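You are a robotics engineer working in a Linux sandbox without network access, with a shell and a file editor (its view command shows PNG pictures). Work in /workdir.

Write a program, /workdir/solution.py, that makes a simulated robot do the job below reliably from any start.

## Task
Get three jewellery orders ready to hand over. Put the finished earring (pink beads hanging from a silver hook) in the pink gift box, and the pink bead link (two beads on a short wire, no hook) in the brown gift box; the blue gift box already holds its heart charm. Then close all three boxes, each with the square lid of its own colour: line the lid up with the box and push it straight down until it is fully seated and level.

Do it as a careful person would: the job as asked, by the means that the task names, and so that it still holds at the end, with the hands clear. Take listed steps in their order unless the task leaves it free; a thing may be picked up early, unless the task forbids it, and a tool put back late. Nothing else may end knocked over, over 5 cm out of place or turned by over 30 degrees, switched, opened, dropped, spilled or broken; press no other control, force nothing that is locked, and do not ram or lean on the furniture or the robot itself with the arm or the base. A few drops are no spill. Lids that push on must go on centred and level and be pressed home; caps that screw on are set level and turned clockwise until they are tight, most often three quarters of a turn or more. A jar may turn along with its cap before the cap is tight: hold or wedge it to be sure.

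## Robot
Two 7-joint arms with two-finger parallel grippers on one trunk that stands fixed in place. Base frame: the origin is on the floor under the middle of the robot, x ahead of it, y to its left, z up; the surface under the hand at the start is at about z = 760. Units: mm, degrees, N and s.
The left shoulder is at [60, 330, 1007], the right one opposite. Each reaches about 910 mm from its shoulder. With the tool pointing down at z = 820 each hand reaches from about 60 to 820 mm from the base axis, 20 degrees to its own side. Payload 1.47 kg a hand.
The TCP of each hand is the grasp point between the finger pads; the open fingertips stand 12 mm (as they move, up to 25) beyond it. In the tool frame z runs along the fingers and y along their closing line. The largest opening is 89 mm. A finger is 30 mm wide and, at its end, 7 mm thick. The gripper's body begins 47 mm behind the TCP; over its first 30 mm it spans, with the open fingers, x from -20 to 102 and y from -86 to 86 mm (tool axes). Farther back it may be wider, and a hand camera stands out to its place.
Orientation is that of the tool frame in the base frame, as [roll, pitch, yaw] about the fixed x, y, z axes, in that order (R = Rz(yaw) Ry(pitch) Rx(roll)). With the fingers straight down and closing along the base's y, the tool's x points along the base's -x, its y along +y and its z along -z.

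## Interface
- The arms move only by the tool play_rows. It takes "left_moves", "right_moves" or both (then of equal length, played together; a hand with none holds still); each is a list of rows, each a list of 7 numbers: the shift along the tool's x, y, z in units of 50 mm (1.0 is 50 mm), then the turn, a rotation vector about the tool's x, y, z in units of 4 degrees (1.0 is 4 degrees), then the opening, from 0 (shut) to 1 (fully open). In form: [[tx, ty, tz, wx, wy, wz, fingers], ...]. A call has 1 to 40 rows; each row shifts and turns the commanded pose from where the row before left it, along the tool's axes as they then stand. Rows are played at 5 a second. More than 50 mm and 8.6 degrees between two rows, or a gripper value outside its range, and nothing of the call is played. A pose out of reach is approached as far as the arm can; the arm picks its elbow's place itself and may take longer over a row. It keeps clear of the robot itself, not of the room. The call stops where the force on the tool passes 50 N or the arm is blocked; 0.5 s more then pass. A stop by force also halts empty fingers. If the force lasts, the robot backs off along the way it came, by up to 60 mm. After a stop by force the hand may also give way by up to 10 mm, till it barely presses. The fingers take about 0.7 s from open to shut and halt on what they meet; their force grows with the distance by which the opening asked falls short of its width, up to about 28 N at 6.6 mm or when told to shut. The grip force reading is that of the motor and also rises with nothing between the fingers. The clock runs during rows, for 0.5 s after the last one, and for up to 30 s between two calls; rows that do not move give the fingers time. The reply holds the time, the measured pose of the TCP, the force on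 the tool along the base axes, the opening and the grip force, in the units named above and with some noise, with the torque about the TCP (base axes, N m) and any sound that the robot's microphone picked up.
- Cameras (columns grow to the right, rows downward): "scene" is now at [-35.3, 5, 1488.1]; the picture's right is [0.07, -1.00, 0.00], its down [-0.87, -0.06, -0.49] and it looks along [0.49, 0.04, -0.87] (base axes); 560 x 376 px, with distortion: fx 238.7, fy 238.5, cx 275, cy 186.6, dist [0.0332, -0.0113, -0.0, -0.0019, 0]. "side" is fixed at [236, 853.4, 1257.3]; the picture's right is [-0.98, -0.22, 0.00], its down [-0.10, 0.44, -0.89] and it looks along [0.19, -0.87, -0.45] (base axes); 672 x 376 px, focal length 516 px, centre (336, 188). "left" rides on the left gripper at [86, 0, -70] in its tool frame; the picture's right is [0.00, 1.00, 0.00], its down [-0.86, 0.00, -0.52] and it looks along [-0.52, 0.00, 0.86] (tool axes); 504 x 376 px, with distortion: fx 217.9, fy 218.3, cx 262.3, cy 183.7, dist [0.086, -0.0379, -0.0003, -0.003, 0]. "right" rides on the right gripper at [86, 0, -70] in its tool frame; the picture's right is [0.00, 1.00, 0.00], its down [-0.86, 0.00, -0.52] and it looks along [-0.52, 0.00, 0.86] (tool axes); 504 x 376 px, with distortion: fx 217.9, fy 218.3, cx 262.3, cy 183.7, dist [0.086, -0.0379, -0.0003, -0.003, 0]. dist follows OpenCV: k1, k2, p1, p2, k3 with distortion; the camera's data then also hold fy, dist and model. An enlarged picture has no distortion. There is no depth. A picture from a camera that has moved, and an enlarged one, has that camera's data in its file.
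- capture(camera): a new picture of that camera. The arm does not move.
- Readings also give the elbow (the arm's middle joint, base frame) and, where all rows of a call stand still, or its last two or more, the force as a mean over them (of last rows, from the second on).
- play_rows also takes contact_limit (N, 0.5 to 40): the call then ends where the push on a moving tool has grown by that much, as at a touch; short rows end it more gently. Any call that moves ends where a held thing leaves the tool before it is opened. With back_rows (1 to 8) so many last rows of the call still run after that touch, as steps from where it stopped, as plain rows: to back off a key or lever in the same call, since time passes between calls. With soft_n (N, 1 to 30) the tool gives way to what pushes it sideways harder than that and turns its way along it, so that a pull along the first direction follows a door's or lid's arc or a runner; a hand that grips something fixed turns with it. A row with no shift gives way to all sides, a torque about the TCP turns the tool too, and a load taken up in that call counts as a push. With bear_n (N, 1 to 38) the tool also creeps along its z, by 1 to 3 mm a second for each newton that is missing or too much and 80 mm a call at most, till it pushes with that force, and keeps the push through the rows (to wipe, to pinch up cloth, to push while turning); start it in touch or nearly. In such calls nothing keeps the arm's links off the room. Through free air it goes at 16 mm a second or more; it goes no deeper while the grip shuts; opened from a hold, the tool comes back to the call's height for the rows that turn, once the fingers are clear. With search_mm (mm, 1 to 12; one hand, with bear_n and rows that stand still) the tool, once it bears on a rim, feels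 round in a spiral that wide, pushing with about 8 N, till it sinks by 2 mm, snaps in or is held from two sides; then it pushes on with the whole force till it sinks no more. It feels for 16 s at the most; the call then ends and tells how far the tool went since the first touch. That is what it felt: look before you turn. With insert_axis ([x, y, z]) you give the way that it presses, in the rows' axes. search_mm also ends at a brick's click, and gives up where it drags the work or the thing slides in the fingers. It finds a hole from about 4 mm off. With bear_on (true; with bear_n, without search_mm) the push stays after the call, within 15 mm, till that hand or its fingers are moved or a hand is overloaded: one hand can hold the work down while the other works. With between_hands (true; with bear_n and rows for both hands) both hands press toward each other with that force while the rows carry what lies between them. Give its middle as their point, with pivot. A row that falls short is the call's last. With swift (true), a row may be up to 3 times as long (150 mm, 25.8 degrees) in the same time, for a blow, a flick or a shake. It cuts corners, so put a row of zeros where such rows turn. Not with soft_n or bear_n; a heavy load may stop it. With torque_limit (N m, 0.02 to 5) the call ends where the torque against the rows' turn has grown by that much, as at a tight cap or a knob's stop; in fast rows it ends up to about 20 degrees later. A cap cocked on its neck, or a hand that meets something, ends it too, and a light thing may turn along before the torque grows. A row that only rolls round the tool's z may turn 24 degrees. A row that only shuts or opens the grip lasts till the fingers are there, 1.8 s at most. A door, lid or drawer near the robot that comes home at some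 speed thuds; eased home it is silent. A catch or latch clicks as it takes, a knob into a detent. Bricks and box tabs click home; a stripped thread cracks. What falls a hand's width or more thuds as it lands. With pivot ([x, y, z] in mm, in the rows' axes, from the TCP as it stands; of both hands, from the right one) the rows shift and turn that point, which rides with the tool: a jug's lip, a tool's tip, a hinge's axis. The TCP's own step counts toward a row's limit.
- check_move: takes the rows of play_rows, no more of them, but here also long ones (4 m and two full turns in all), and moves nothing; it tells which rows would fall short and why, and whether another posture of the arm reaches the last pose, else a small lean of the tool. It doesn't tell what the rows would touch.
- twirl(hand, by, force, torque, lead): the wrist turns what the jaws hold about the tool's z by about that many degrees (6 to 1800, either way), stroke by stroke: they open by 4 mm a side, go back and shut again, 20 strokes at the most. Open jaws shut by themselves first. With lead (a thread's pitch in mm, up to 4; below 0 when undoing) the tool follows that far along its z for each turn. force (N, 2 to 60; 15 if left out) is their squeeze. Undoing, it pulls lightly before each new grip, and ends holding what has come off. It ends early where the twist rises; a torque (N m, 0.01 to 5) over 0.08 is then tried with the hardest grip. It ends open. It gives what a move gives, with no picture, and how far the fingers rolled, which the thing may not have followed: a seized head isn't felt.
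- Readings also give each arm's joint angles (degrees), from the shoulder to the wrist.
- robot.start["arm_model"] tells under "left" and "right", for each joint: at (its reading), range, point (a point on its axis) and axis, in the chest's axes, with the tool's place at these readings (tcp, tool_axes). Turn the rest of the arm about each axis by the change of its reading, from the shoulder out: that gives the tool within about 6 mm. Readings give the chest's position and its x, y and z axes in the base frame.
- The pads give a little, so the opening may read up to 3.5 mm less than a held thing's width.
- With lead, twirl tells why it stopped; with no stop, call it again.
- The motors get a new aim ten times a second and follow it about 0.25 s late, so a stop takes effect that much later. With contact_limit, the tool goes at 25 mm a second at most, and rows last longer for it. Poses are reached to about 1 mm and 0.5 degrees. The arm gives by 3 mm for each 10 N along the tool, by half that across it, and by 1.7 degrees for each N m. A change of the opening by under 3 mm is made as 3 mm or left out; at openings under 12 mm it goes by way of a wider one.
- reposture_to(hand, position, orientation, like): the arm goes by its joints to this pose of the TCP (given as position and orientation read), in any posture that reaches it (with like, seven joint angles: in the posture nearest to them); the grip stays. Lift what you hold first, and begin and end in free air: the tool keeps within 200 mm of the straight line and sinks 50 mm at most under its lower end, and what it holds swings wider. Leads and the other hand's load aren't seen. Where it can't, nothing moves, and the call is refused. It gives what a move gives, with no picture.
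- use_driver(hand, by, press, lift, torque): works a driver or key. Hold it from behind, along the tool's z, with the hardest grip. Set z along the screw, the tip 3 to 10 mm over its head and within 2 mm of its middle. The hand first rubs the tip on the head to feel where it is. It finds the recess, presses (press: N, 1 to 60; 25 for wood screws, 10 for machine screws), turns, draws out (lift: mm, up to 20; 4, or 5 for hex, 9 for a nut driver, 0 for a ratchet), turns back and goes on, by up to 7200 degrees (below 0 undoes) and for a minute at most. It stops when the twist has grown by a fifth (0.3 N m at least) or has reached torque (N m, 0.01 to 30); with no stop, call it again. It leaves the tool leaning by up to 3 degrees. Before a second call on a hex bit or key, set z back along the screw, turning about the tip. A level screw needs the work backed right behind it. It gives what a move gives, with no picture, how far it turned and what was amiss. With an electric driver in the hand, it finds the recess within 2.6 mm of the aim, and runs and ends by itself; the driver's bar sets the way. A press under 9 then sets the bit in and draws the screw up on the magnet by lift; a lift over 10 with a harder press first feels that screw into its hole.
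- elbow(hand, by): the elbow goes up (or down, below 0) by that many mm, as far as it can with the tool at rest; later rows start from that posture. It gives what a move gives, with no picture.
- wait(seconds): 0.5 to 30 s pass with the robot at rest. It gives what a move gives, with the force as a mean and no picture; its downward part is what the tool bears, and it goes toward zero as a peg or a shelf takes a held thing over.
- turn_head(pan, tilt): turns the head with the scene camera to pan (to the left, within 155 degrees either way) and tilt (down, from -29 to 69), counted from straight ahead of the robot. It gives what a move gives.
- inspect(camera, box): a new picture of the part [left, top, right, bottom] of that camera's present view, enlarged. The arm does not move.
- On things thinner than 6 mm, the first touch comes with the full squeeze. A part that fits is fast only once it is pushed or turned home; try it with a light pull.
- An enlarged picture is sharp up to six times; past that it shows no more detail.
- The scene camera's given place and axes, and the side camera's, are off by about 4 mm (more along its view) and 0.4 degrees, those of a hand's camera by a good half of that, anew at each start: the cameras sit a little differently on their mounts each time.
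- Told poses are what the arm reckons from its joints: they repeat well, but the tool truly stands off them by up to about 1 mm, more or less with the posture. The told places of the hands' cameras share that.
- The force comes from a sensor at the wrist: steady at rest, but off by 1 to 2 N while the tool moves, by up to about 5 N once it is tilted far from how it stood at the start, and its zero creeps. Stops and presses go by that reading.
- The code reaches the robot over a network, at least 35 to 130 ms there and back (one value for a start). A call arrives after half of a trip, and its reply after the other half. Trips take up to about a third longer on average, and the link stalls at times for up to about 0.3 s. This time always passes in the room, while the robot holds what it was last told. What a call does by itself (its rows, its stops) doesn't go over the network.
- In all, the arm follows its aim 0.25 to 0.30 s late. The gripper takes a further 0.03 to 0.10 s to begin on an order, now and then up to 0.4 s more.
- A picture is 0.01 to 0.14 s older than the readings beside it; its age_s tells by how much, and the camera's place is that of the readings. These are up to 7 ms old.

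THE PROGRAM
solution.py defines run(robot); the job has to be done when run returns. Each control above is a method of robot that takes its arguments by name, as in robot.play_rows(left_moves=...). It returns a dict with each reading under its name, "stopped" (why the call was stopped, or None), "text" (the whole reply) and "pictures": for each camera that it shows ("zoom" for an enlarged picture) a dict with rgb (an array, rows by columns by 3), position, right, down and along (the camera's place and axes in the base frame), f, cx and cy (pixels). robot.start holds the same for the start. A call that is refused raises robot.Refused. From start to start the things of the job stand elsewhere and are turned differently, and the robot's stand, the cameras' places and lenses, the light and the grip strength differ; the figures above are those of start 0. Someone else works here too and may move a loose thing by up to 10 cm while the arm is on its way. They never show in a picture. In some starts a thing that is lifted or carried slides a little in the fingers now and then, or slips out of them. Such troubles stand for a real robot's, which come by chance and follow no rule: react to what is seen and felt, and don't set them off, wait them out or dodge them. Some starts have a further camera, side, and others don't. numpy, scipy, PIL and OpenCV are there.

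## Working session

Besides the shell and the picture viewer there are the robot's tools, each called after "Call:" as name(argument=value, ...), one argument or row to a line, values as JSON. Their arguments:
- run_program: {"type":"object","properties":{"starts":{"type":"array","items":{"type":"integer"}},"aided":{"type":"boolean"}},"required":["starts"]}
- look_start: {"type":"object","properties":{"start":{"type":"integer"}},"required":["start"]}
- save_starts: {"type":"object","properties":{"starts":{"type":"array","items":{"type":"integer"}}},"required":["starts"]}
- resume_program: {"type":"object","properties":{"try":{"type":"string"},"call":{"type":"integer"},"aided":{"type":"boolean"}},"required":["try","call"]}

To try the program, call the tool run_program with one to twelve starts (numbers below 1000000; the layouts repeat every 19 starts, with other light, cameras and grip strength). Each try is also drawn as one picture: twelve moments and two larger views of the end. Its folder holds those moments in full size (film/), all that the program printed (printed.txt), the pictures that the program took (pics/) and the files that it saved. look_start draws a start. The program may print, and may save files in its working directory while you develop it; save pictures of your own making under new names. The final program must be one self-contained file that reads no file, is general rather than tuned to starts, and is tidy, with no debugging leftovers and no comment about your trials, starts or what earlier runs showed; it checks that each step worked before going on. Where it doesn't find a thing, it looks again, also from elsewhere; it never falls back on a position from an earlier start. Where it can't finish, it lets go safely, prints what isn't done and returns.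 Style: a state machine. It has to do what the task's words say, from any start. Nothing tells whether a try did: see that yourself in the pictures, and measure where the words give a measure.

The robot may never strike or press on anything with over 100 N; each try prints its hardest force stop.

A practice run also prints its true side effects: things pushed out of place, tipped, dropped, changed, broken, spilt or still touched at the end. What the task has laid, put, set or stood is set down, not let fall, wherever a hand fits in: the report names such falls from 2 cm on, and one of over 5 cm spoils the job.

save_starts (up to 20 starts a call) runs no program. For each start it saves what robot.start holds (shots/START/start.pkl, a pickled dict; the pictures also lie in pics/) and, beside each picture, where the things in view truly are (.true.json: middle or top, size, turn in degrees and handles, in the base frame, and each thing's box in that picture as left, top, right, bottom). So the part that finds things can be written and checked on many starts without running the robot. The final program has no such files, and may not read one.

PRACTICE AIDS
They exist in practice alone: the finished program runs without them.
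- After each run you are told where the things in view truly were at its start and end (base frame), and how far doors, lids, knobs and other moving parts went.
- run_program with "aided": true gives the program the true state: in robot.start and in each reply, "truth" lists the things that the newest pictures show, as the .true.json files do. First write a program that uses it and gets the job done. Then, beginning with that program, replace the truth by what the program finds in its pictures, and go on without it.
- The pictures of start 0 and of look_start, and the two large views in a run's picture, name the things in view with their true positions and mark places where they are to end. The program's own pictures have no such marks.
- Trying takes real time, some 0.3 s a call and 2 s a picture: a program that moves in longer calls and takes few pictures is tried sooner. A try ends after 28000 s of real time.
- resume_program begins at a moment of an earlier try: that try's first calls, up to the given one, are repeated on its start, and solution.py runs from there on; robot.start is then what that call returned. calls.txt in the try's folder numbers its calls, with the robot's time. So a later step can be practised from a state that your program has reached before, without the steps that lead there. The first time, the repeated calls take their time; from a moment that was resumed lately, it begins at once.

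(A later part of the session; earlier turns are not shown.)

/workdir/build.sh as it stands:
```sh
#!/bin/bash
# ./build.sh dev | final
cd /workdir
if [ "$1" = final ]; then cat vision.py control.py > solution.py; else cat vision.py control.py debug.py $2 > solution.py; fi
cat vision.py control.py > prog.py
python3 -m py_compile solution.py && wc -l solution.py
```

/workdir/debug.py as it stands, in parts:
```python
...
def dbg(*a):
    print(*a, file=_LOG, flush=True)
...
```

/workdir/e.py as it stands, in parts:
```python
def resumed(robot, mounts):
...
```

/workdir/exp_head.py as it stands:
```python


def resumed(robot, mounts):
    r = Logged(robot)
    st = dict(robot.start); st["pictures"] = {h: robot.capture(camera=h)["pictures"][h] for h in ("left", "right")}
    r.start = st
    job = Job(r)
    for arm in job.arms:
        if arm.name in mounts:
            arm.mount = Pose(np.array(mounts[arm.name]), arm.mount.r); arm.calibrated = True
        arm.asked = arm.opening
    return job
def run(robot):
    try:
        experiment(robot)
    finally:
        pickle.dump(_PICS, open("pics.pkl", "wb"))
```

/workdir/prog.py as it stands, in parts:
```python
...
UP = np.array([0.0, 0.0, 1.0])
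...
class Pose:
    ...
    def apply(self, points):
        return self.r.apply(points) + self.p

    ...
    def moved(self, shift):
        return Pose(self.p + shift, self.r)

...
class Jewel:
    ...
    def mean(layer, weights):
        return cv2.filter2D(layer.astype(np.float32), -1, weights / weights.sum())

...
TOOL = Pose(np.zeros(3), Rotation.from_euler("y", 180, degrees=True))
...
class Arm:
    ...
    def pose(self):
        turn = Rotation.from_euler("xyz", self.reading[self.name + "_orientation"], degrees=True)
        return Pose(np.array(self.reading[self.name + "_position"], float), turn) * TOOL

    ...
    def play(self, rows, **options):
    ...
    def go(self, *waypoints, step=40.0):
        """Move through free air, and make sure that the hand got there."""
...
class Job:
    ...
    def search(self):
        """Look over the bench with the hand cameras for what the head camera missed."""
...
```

```bash
cd /workdir && grep "^SEQ" runs/011_start0/log.txt | cut -c5- | tr -d ','
```

```text
still
-0.32  0.02   0.10 |  0.10  0.00  0.10 [68.7 -14.5 -69.0 147.5 -21.4 39.6 -94.3]
-0.32  0.02   0.10 |  0.10  0.00  0.10 [68.7 -14.5 -69.0 147.5 -21.4 39.6 -94.3]
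+x .2
-0.32  0.02   0.10 |  0.10  0.00  0.10 [68.7 -14.5 -69.0 147.5 -21.4 39.6 -94.3]
-0.32  0.02   0.10 |  0.10  0.00  0.10 [68.7 -14.5 -69.0 147.5 -21.4 39.6 -94.3]
-0.32  0.02   0.10 |  0.10  0.00  0.10 [68.7 -14.5 -69.0 147.5 -21.4 39.6 -94.3]
 0.86 -0.55   0.40 |  0.00  0.00  0.00 [68.6 -14.5 -69.1 147.5 -21.5 39.7 -94.4]
 0.77 -0.51   0.40 |  0.10  0.00  0.10 [68.6 -14.5 -69.1 147.5 -21.5 39.7 -94.4]
-x .2
 0.77 -0.51   0.40 |  0.10  0.00  0.10 [68.6 -14.5 -69.1 147.5 -21.5 39.7 -94.4]
 0.77 -0.51   0.40 |  0.10  0.00  0.10 [68.6 -14.5 -69.1 147.5 -21.5 39.7 -94.4]
-0.17 -0.15   0.00 |  0.10  0.00  0.10 [68.7 -14.5 -69.0 147.5 -21.4 39.6 -94.3]
-0.07 -0.19   0.00 |  0.00  0.00  0.10 [68.7 -14.5 -69.0 147.5 -21.4 39.6 -94.3]
-0.07 -0.19   0.00 |  0.10  0.00  0.10 [68.7 -14.5 -69.0 147.5 -21.4 39.6 -94.3]
+y .2
-0.07 -0.19   0.00 |  0.10  0.00  0.10 [68.7 -14.5 -69.0 147.5 -21.4 39.6 -94.3]
-0.07 -0.19   0.00 |  0.10  0.00  0.10 [68.7 -14.5 -69.0 147.5 -21.4 39.6 -94.3]
-0.07 -0.19   0.00 |  0.10  0.00  0.10 [68.7 -14.5 -69.0 147.5 -21.4 39.6 -94.3]
-0.07 -0.19   0.00 |  0.10  0.00  0.10 [68.7 -14.5 -69.0 147.5 -21.4 39.6 -94.3]
 0.20  0.78   0.10 |  0.00  0.00  0.00 [69.0 -14.2 -69.3 147.3 -21.0 39.6 -94.5]
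-y .2
 0.10  0.82   0.10 |  0.10  0.00  0.10 [69.0 -14.2 -69.3 147.3 -21.1 39.6 -94.5]
-0.19  0.07   0.20 |  0.10  0.00  0.10 [68.7 -14.5 -68.9 147.5 -21.4 39.6 -94.3]
-0.13 -0.06   0.20 |  0.10  0.00  0.10 [68.7 -14.5 -69.0 147.5 -21.4 39.6 -94.3]
-0.13 -0.06   0.20 |  0.10  0.00  0.10 [68.7 -14.5 -69.0 147.5 -21.4 39.6 -94.3]
-0.13 -0.06   0.20 |  0.10  0.00  0.10 [68.7 -14.5 -69.0 147.5 -21.4 39.6 -94.3]
+yaw .1
-0.13 -0.06   0.20 |  0.10  0.00  0.10 [68.7 -14.5 -69.0 147.5 -21.4 39.6 -94.3]
-0.13 -0.06   0.20 |  0.00  0.00  0.50 [68.7 -14.5 -69.0 147.5 -21.5 39.6 -94.7]
-0.13 -0.06   0.20 |  0.10  0.00  0.60 [68.8 -14.5 -69.0 147.5 -21.5 39.7 -94.7]
-0.13 -0.06   0.20 |  0.10  0.00  0.60 [68.7 -14.5 -69.0 147.5 -21.5 39.7 -94.7]
-yaw .1
-0.13 -0.06   0.20 |  0.10  0.00  0.60 [68.8 -14.5 -69.0 147.5 -21.5 39.7 -94.7]
-0.13 -0.06   0.20 |  0.10  0.00  0.60 [68.8 -14.5 -69.0 147.5 -21.5 39.7 -94.7]
-0.13 -0.06   0.20 |  0.10  0.00  0.60 [68.7 -14.5 -69.0 147.5 -21.5 39.7 -94.7]
-0.22 -0.02   0.20 |  0.10  0.00  0.10 [68.6 -14.5 -68.9 147.5 -21.4 39.6 -94.3]
down 1
-0.09  0.03  -0.80 |  0.00  0.00  0.00 [68.9 -14.2 -69.2 147.6 -21.1 39.4 -94.5]
-0.04 -0.10  -1.90 |  0.00  0.00  0.00 [69.1 -14.0 -69.5 147.6 -20.9 39.1 -94.6]
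-0.04 -0.10  -2.90 |  0.00  0.00  0.00 [69.4 -13.7 -69.8 147.7 -20.7 38.8 -94.8]
 0.02 -0.23  -3.80 |  0.00  0.00  0.10 [69.6 -13.5 -70.0 147.8 -20.5 38.6 -95.0]
-0.17 -0.16  -5.20 |  0.00  0.00  0.10 [69.9 -13.2 -70.3 147.8 -20.3 38.3 -95.2]
down 1 +y .3
-0.32  0.00  -6.20 |  0.00  0.00  0.10 [70.2 -12.9 -70.6 147.9 -20.0 38.0 -95.4]
-0.13 -0.07  -7.00 |  0.00  0.00  0.10 [70.5 -12.6 -70.9 148.0 -19.7 37.7 -95.6]
 0.31  1.05  -8.40 |  0.10  0.00 -0.00 [71.1 -12.1 -71.6 147.8 -19.0 37.4 -96.2]
 0.01  0.84  -8.90 |  0.00  0.00  0.10 [71.4 -11.8 -71.9 147.9 -18.7 37.2 -96.4]
down 1 -y .3
 0.07  0.71 -10.00 |  0.00  0.00  0.10 [71.8 -11.5 -72.2 148.0 -18.4 36.9 -96.6]
-0.06  0.65 -11.10 |  0.00  0.00  0.10 [72.1 -11.2 -72.5 148.1 -18.1 36.6 -96.8]
-0.31 -0.54 -12.30 |  0.00  0.00  0.10 [71.9 -11.2 -72.5 148.3 -18.2 36.3 -96.8]
-0.24 -0.36 -13.30 |  0.00  0.00  0.10 [72.3 -10.9 -72.8 148.4 -17.8 36.1 -97.0]
still
-0.27 -0.45 -13.20 |  0.10  0.00  0.10 [72.3 -10.9 -72.8 148.4 -17.9 36.1 -97.0]
-0.27 -0.45 -13.20 |  0.10  0.00  0.10 [72.3 -10.9 -72.8 148.4 -17.9 36.1 -97.0]
-0.27 -0.45 -13.20 |  0.10  0.00  0.10 [72.3 -10.9 -72.8 148.4 -17.9 36.1 -97.0]
```

```bash
cd /workdir && cat > t14.py <<'E'
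import re,glob,numpy as np
for f in sorted(glob.glob('runs/010_start*/log.txt'))+['runs/011_start0/log.txt']:
  for h in 'lr':
    P=[];R=[]
    for l in open(f):
        m=re.search(r'play (\w) .*pos=\[(.*?)\] rpy=\[(.*?)\] F=\[(.*?)\]',l)
        if m and m.group(1)==h and 'stopped' not in l and abs(eval(m.group(4))[2])<0.7: P.append(eval(m.group(2)));R.append(eval(m.group(3)))
    if len(P)<30: continue
    P=np.array(P);R=np.array(R)
    def best(v,ps):
        v=np.unique(v) if 0 else v
        s=[np.mean(np.exp(2j*np.pi*v/p)) for p in ps]; i=np.argmax(np.abs(s)); return "%.3f(%.2f,%.2f)"%(ps[i],abs(s[i]),np.angle(s[i])/2/np.pi*ps[i])
    def at(v,p): s=np.mean(np.exp(2j*np.pi*v/p)); return "(%.2f,%+.2f)"%(abs(s),np.angle(s)/2/np.pi*p)
    print(f[9:17],h,len(P),[at(P[:,i],1.0) for i in range(3)],[at(R[:,i],.5) for i in range(3)], best(P[:,2],np.arange(.6,2,.001)), best(R[:,2],np.arange(.3,1,.0005)))
E
python3 t14.py
```

```text
start0/l l 33 ['(0.10,-0.19)', '(0.39,-0.02)', '(0.21,-0.34)'] ['(0.33,+0.24)', '(0.68,+0.12)', '(0.23,+0.08)'] 1.111(0.42,-0.22) 0.457(0.73,0.04)
start0/l r 66 ['(0.30,-0.14)', '(0.18,-0.32)', '(0.11,-0.25)'] ['(0.65,+0.01)', '(0.14,-0.01)', '(0.57,-0.15)'] 0.888(0.32,0.36) 0.466(0.76,-0.14)
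start11/ l 34 ['(0.25,+0.20)', '(0.16,+0.34)', '(0.19,-0.47)'] ['(0.35,+0.13)', '(0.53,-0.15)', '(0.74,+0.07)'] 0.631(0.53,-0.09) 0.474(0.80,0.07)
start11/ r 65 ['(0.29,+0.41)', '(0.15,-0.30)', '(0.01,+0.22)'] ['(0.45,-0.12)', '(0.28,+0.25)', '(0.03,-0.14)'] 0.634(0.34,-0.31) 0.467(0.70,0.02)
start17/ l 30 ['(0.20,+0.28)', '(0.12,-0.34)', '(0.02,+0.40)'] ['(0.55,+0.24)', '(0.48,+0.08)', '(0.49,+0.21)'] 0.682(0.48,0.33) 0.522(0.91,0.19)
start17/ r 61 ['(0.21,+0.24)', '(0.15,-0.00)', '(0.08,-0.23)'] ['(0.16,+0.23)', '(0.16,+0.16)', '(0.29,+0.12)'] 1.090(0.46,-0.14) 0.615(0.74,-0.28)
start3/l l 34 ['(0.21,+0.41)', '(0.24,+0.26)', '(0.07,-0.12)'] ['(0.11,-0.19)', '(0.42,+0.18)', '(0.36,+0.02)'] 1.061(0.49,-0.10) 0.302(0.58,0.14)
start3/l r 55 ['(0.24,-0.45)', '(0.11,+0.30)', '(0.02,+0.10)'] ['(0.36,+0.23)', '(0.23,-0.11)', '(0.49,-0.05)'] 0.815(0.32,0.24) 0.466(0.57,0.20)
start4/l l 31 ['(0.18,+0.26)', '(0.48,-0.30)', '(0.28,-0.35)'] ['(0.67,-0.15)', '(0.64,+0.05)', '(0.25,-0.09)'] 1.052(0.55,-0.20) 0.486(0.70,-0.12)
start4/l r 63 ['(0.07,-0.36)', '(0.15,+0.44)', '(0.03,+0.18)'] ['(0.07,+0.00)', '(0.53,+0.05)', '(0.26,-0.19)'] 1.010(0.35,-0.01) 0.961(0.65,-0.19)
start6/l l 67 ['(0.11,+0.09)', '(0.19,+0.17)', '(0.15,+0.06)'] ['(0.25,-0.07)', '(0.09,+0.05)', '(0.25,+0.16)'] 1.096(0.29,0.23) 0.448(0.56,0.12)
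start0/l r 48 ['(0.72,-0.35)', '(0.82,+0.11)', '(0.49,-0.31)'] ['(0.81,-0.17)', '(0.99,+0.00)', '(0.89,-0.12)'] 1.031(0.72,-0.26) 0.529(0.89,0.15)
```

```bash
cd /workdir && cat > exp3.py <<'E'
def experiment(robot):
    job = resumed(robot, {"right": [-88.33, 1.17, 70.96]}); arm = job.arms[1]
    arm.asked = 85
    arm.go(arm.pose.moved(60 * UP))
    arm.play([[0, 0, 10 / 50, 0, 0, 0]])
    base = arm.pose
    def show():
        return "%5.2f %5.2f %5.2f %4.1f;" % (*(arm.pose.p - base.p), arm.pose.yaw - base.yaw)
    def seq(name, shift, n, yaw=0, **o):
        out = []
        s = (base * TOOL).r.inv().apply(shift) / 50
        for k in range(n):
            arm.play([[*s, 0, 0, -yaw / 4]], **o)
            out.append(show())
        dbg("SEQ " + name, o, *out)
    for o in ({}, {"contact_limit": 5}, {"soft_n": 10}):
        seq("+x", [.25, 0, 0], 6, **o)
        seq("-x", [-.25, 0, 0], 6, **o)
        seq("yaw", [0, 0, 0], 4, .15, **o)
    seq("+y", [0, .25, 0], 4)
    for dx in (0.3, 0.6, 0.9):
        t = base.moved([dx, 0, 0])
        try:
            arm.reading = arm.robot.reposture_to(hand="right", position=t.p.tolist(), like=arm.reading["right_joint angles"], orientation=(t * TOOL).r.as_euler("xyz", degrees=True).tolist())
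            dbg("SEQ repost", dx, show())
            seq("down", [0, 0, -1], 3)
        except robot.Refused as e:
            dbg("SEQ refused", e)
E
cat exp_head.py exp3.py > e.py; ./build.sh dev e.py
```

```text
1288 solution.py
```

Call:
resume_program(
  try="runs/008_start0",
  call=86,
)

```text
start 0: the program ran to its end; ended at 151 s after 68 calls; force stops 0; side effects: none; picture: runs/012_start0/film.png
truly, at the start (base frame, mm): gift box middle [344.0, -22.0, 773.0], turned -69.0 degrees; gift box middle [488.0, -68.0, 773.0], turned 152.0 degrees; gift box lid middle [429.0, -323.0, 766.0], turned 111.0 degrees; gift box lid middle [345.0, -160.0, 766.0], turned 160.0 degrees; gift box lid middle [360.0, 162.0, 766.0], turned 70.0 degrees; gift box middle [480.0, 160.0, 773.0], turned -90.0 degrees; heart charm middle [489.0, 160.0, 762.0], turned -90.0 degrees; bead drop middle [529.0, -296.0, 763.0], turned to -60.6 degrees (shut -125.0, open 125.0); sorting dish middle [650.0, -150.0, 772.0], turned -90.0 degrees; round-nose pliers handle middle [582.0, -5.0, 766.0], turned to -0.0 degrees (shut 0.0, open 15.0); round-nose pliers middle [607.0, -2.0, 766.0], turned -90.0 degrees; steel bangle middle [700.0, -235.0, 762.0], turned -90.0 degrees; brass bangle middle [670.0, -320.0, 762.0], turned -90.0 degrees; sponge middle [630.0, -430.0, 776.0]; sorting dish middle [630.0, 430.0, 772.0], turned -90.0 degrees
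truly, at the end (base frame, mm): gift box middle [344.0, -22.0, 773.0], turned -69.0 degrees; gift box middle [488.0, -68.0, 773.0], turned 152.0 degrees; gift box lid middle [429.0, -323.0, 766.0], turned 111.0 degrees; gift box lid middle [345.0, -160.0, 766.0], turned 160.0 degrees; gift box lid middle [360.0, 162.0, 766.0], turned 70.0 degrees; gift box middle [480.0, 160.0, 773.0], turned -90.0 degrees; sponge middle [630.0, -430.0, 776.0]; brass bangle middle [670.0, -320.0, 762.0], turned -90.0 degrees; sorting dish middle [650.0, -150.0, 772.0], turned -90.0 degrees; steel bangle middle [700.0, -235.0, 762.0], turned -90.0 degrees; water jug middle [680.0, -575.0, 832.0], turned -70.0 degrees; round-nose pliers handle middle [582.0, -5.0, 766.0], turned to -0.0 degrees (shut 0.0, open 15.0); round-nose pliers middle [607.0, -2.0, 766.0], turned -90.0 degrees; kitchen scale tare button middle [574.0, 665.0, 779.0], slid to -0.0 (shut 0.0, open 2.0); sorting dish middle [630.0, 430.0, 772.0], turned -90.0 degrees
truly, parts that move: bead drop turns from -125 (shut) to 125 (open) degrees: -60.6 at the start, -60.6 to -60.6 on the way, -60.6 at the end; round-nose pliers handle turns from 0 (shut) to 15 (open) degrees: -0 at the start, -0 to -0 on the way, -0 at the end; kitchen scale tare button slides from 0 (shut) to 2 (open) mm: -0 at the start, -0 to -0 on the way, -0 at the end
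```

```bash
cd /workdir && grep "^SEQ" runs/012_start0/log.txt | cut -c5- | tr -d ','
```

```text
+x {} -0.20  0.20  0.00  0.0;  0.70  0.00  0.10 -0.1;  0.70  0.10  0.20  0.0;  0.70  0.10  0.20  0.0;  0.70  0.10  0.20  0.0;  1.70 -0.10  0.30 -0.1;
-x {}  1.70  0.00  0.40 -0.1;  0.70  0.20  0.10  0.0;  0.70  0.10  0.10  0.0;  0.70  0.10  0.10  0.0;  0.70  0.10  0.10  0.0;  0.70  0.10  0.10  0.0;
yaw {}  0.70  0.10  0.10  0.0; -0.40 -0.10  0.20  0.5; -0.40 -0.10  0.20  0.5; -0.40 -0.10  0.20  0.5;
+x {'contact_limit': 5} -0.40 -0.10  0.20  0.5;  0.70 -0.20  0.10  0.4;  0.70 -0.10  0.10  0.5;  0.70 -0.10  0.10  0.5;  0.70 -0.10  0.10  0.5;  2.00 -0.10  0.30  0.4;
-x {'contact_limit': 5}  2.00  0.00  0.40  0.4;  0.70  0.20  0.30  0.5;  0.70  0.10  0.30  0.5;  0.70  0.10  0.30  0.5;  0.70  0.10  0.30  0.5;  0.70  0.10  0.30  0.5;
yaw {'contact_limit': 5} -0.10  0.10  0.20  1.0; -0.10  0.10  0.20  1.0; -0.10  0.10  0.20  1.0; -0.10  0.10  0.20  1.5;
+x {'soft_n': 10}  0.00  0.10  0.20  1.5;  0.70 -0.10  0.10  1.4;  0.70  0.00  0.10  1.5;  0.70  0.00  0.10  1.5;  0.70  0.00  0.10  1.5;  1.80 -0.10  0.00  1.4;
-x {'soft_n': 10}  1.90  0.00  0.00  1.5;  0.70 -0.20  0.40  1.5;  0.80 -0.30  0.40  1.5;  0.80 -0.30  0.40  1.5;  0.80 -0.30  0.40  1.5; -0.10  0.10  0.30  1.5;
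yaw {'soft_n': 10} -0.10  0.00  0.20  1.5; -0.10  0.00  0.20  1.5; -0.10  0.00  0.20  1.5; -0.10  0.00  0.20  2.0;
+y {} -0.10  0.00  0.20  2.0; -0.10  0.00  0.20  2.0; -0.10  0.00  0.20  2.0; -0.10  1.30  0.20  2.0;
repost 0.3  0.00  0.00  0.20  0.1;
down {} -0.10  0.00 -0.80  0.1; -0.30 -0.10 -1.90  0.1; -0.20 -0.20 -2.90  0.1;
repost 0.6  0.80 -0.30 -0.30  0.1;
down {}  1.10 -0.40 -0.70  0.1;  0.80 -0.30 -2.50  0.1;  1.10 -0.30 -3.20  0.1;
repost 0.9  1.00  0.00 -0.30  0.2;
down {}  0.90 -0.10 -0.40  0.1;  0.70 -0.40 -1.40  0.1;  0.70 -0.50 -2.60  0.1;
```

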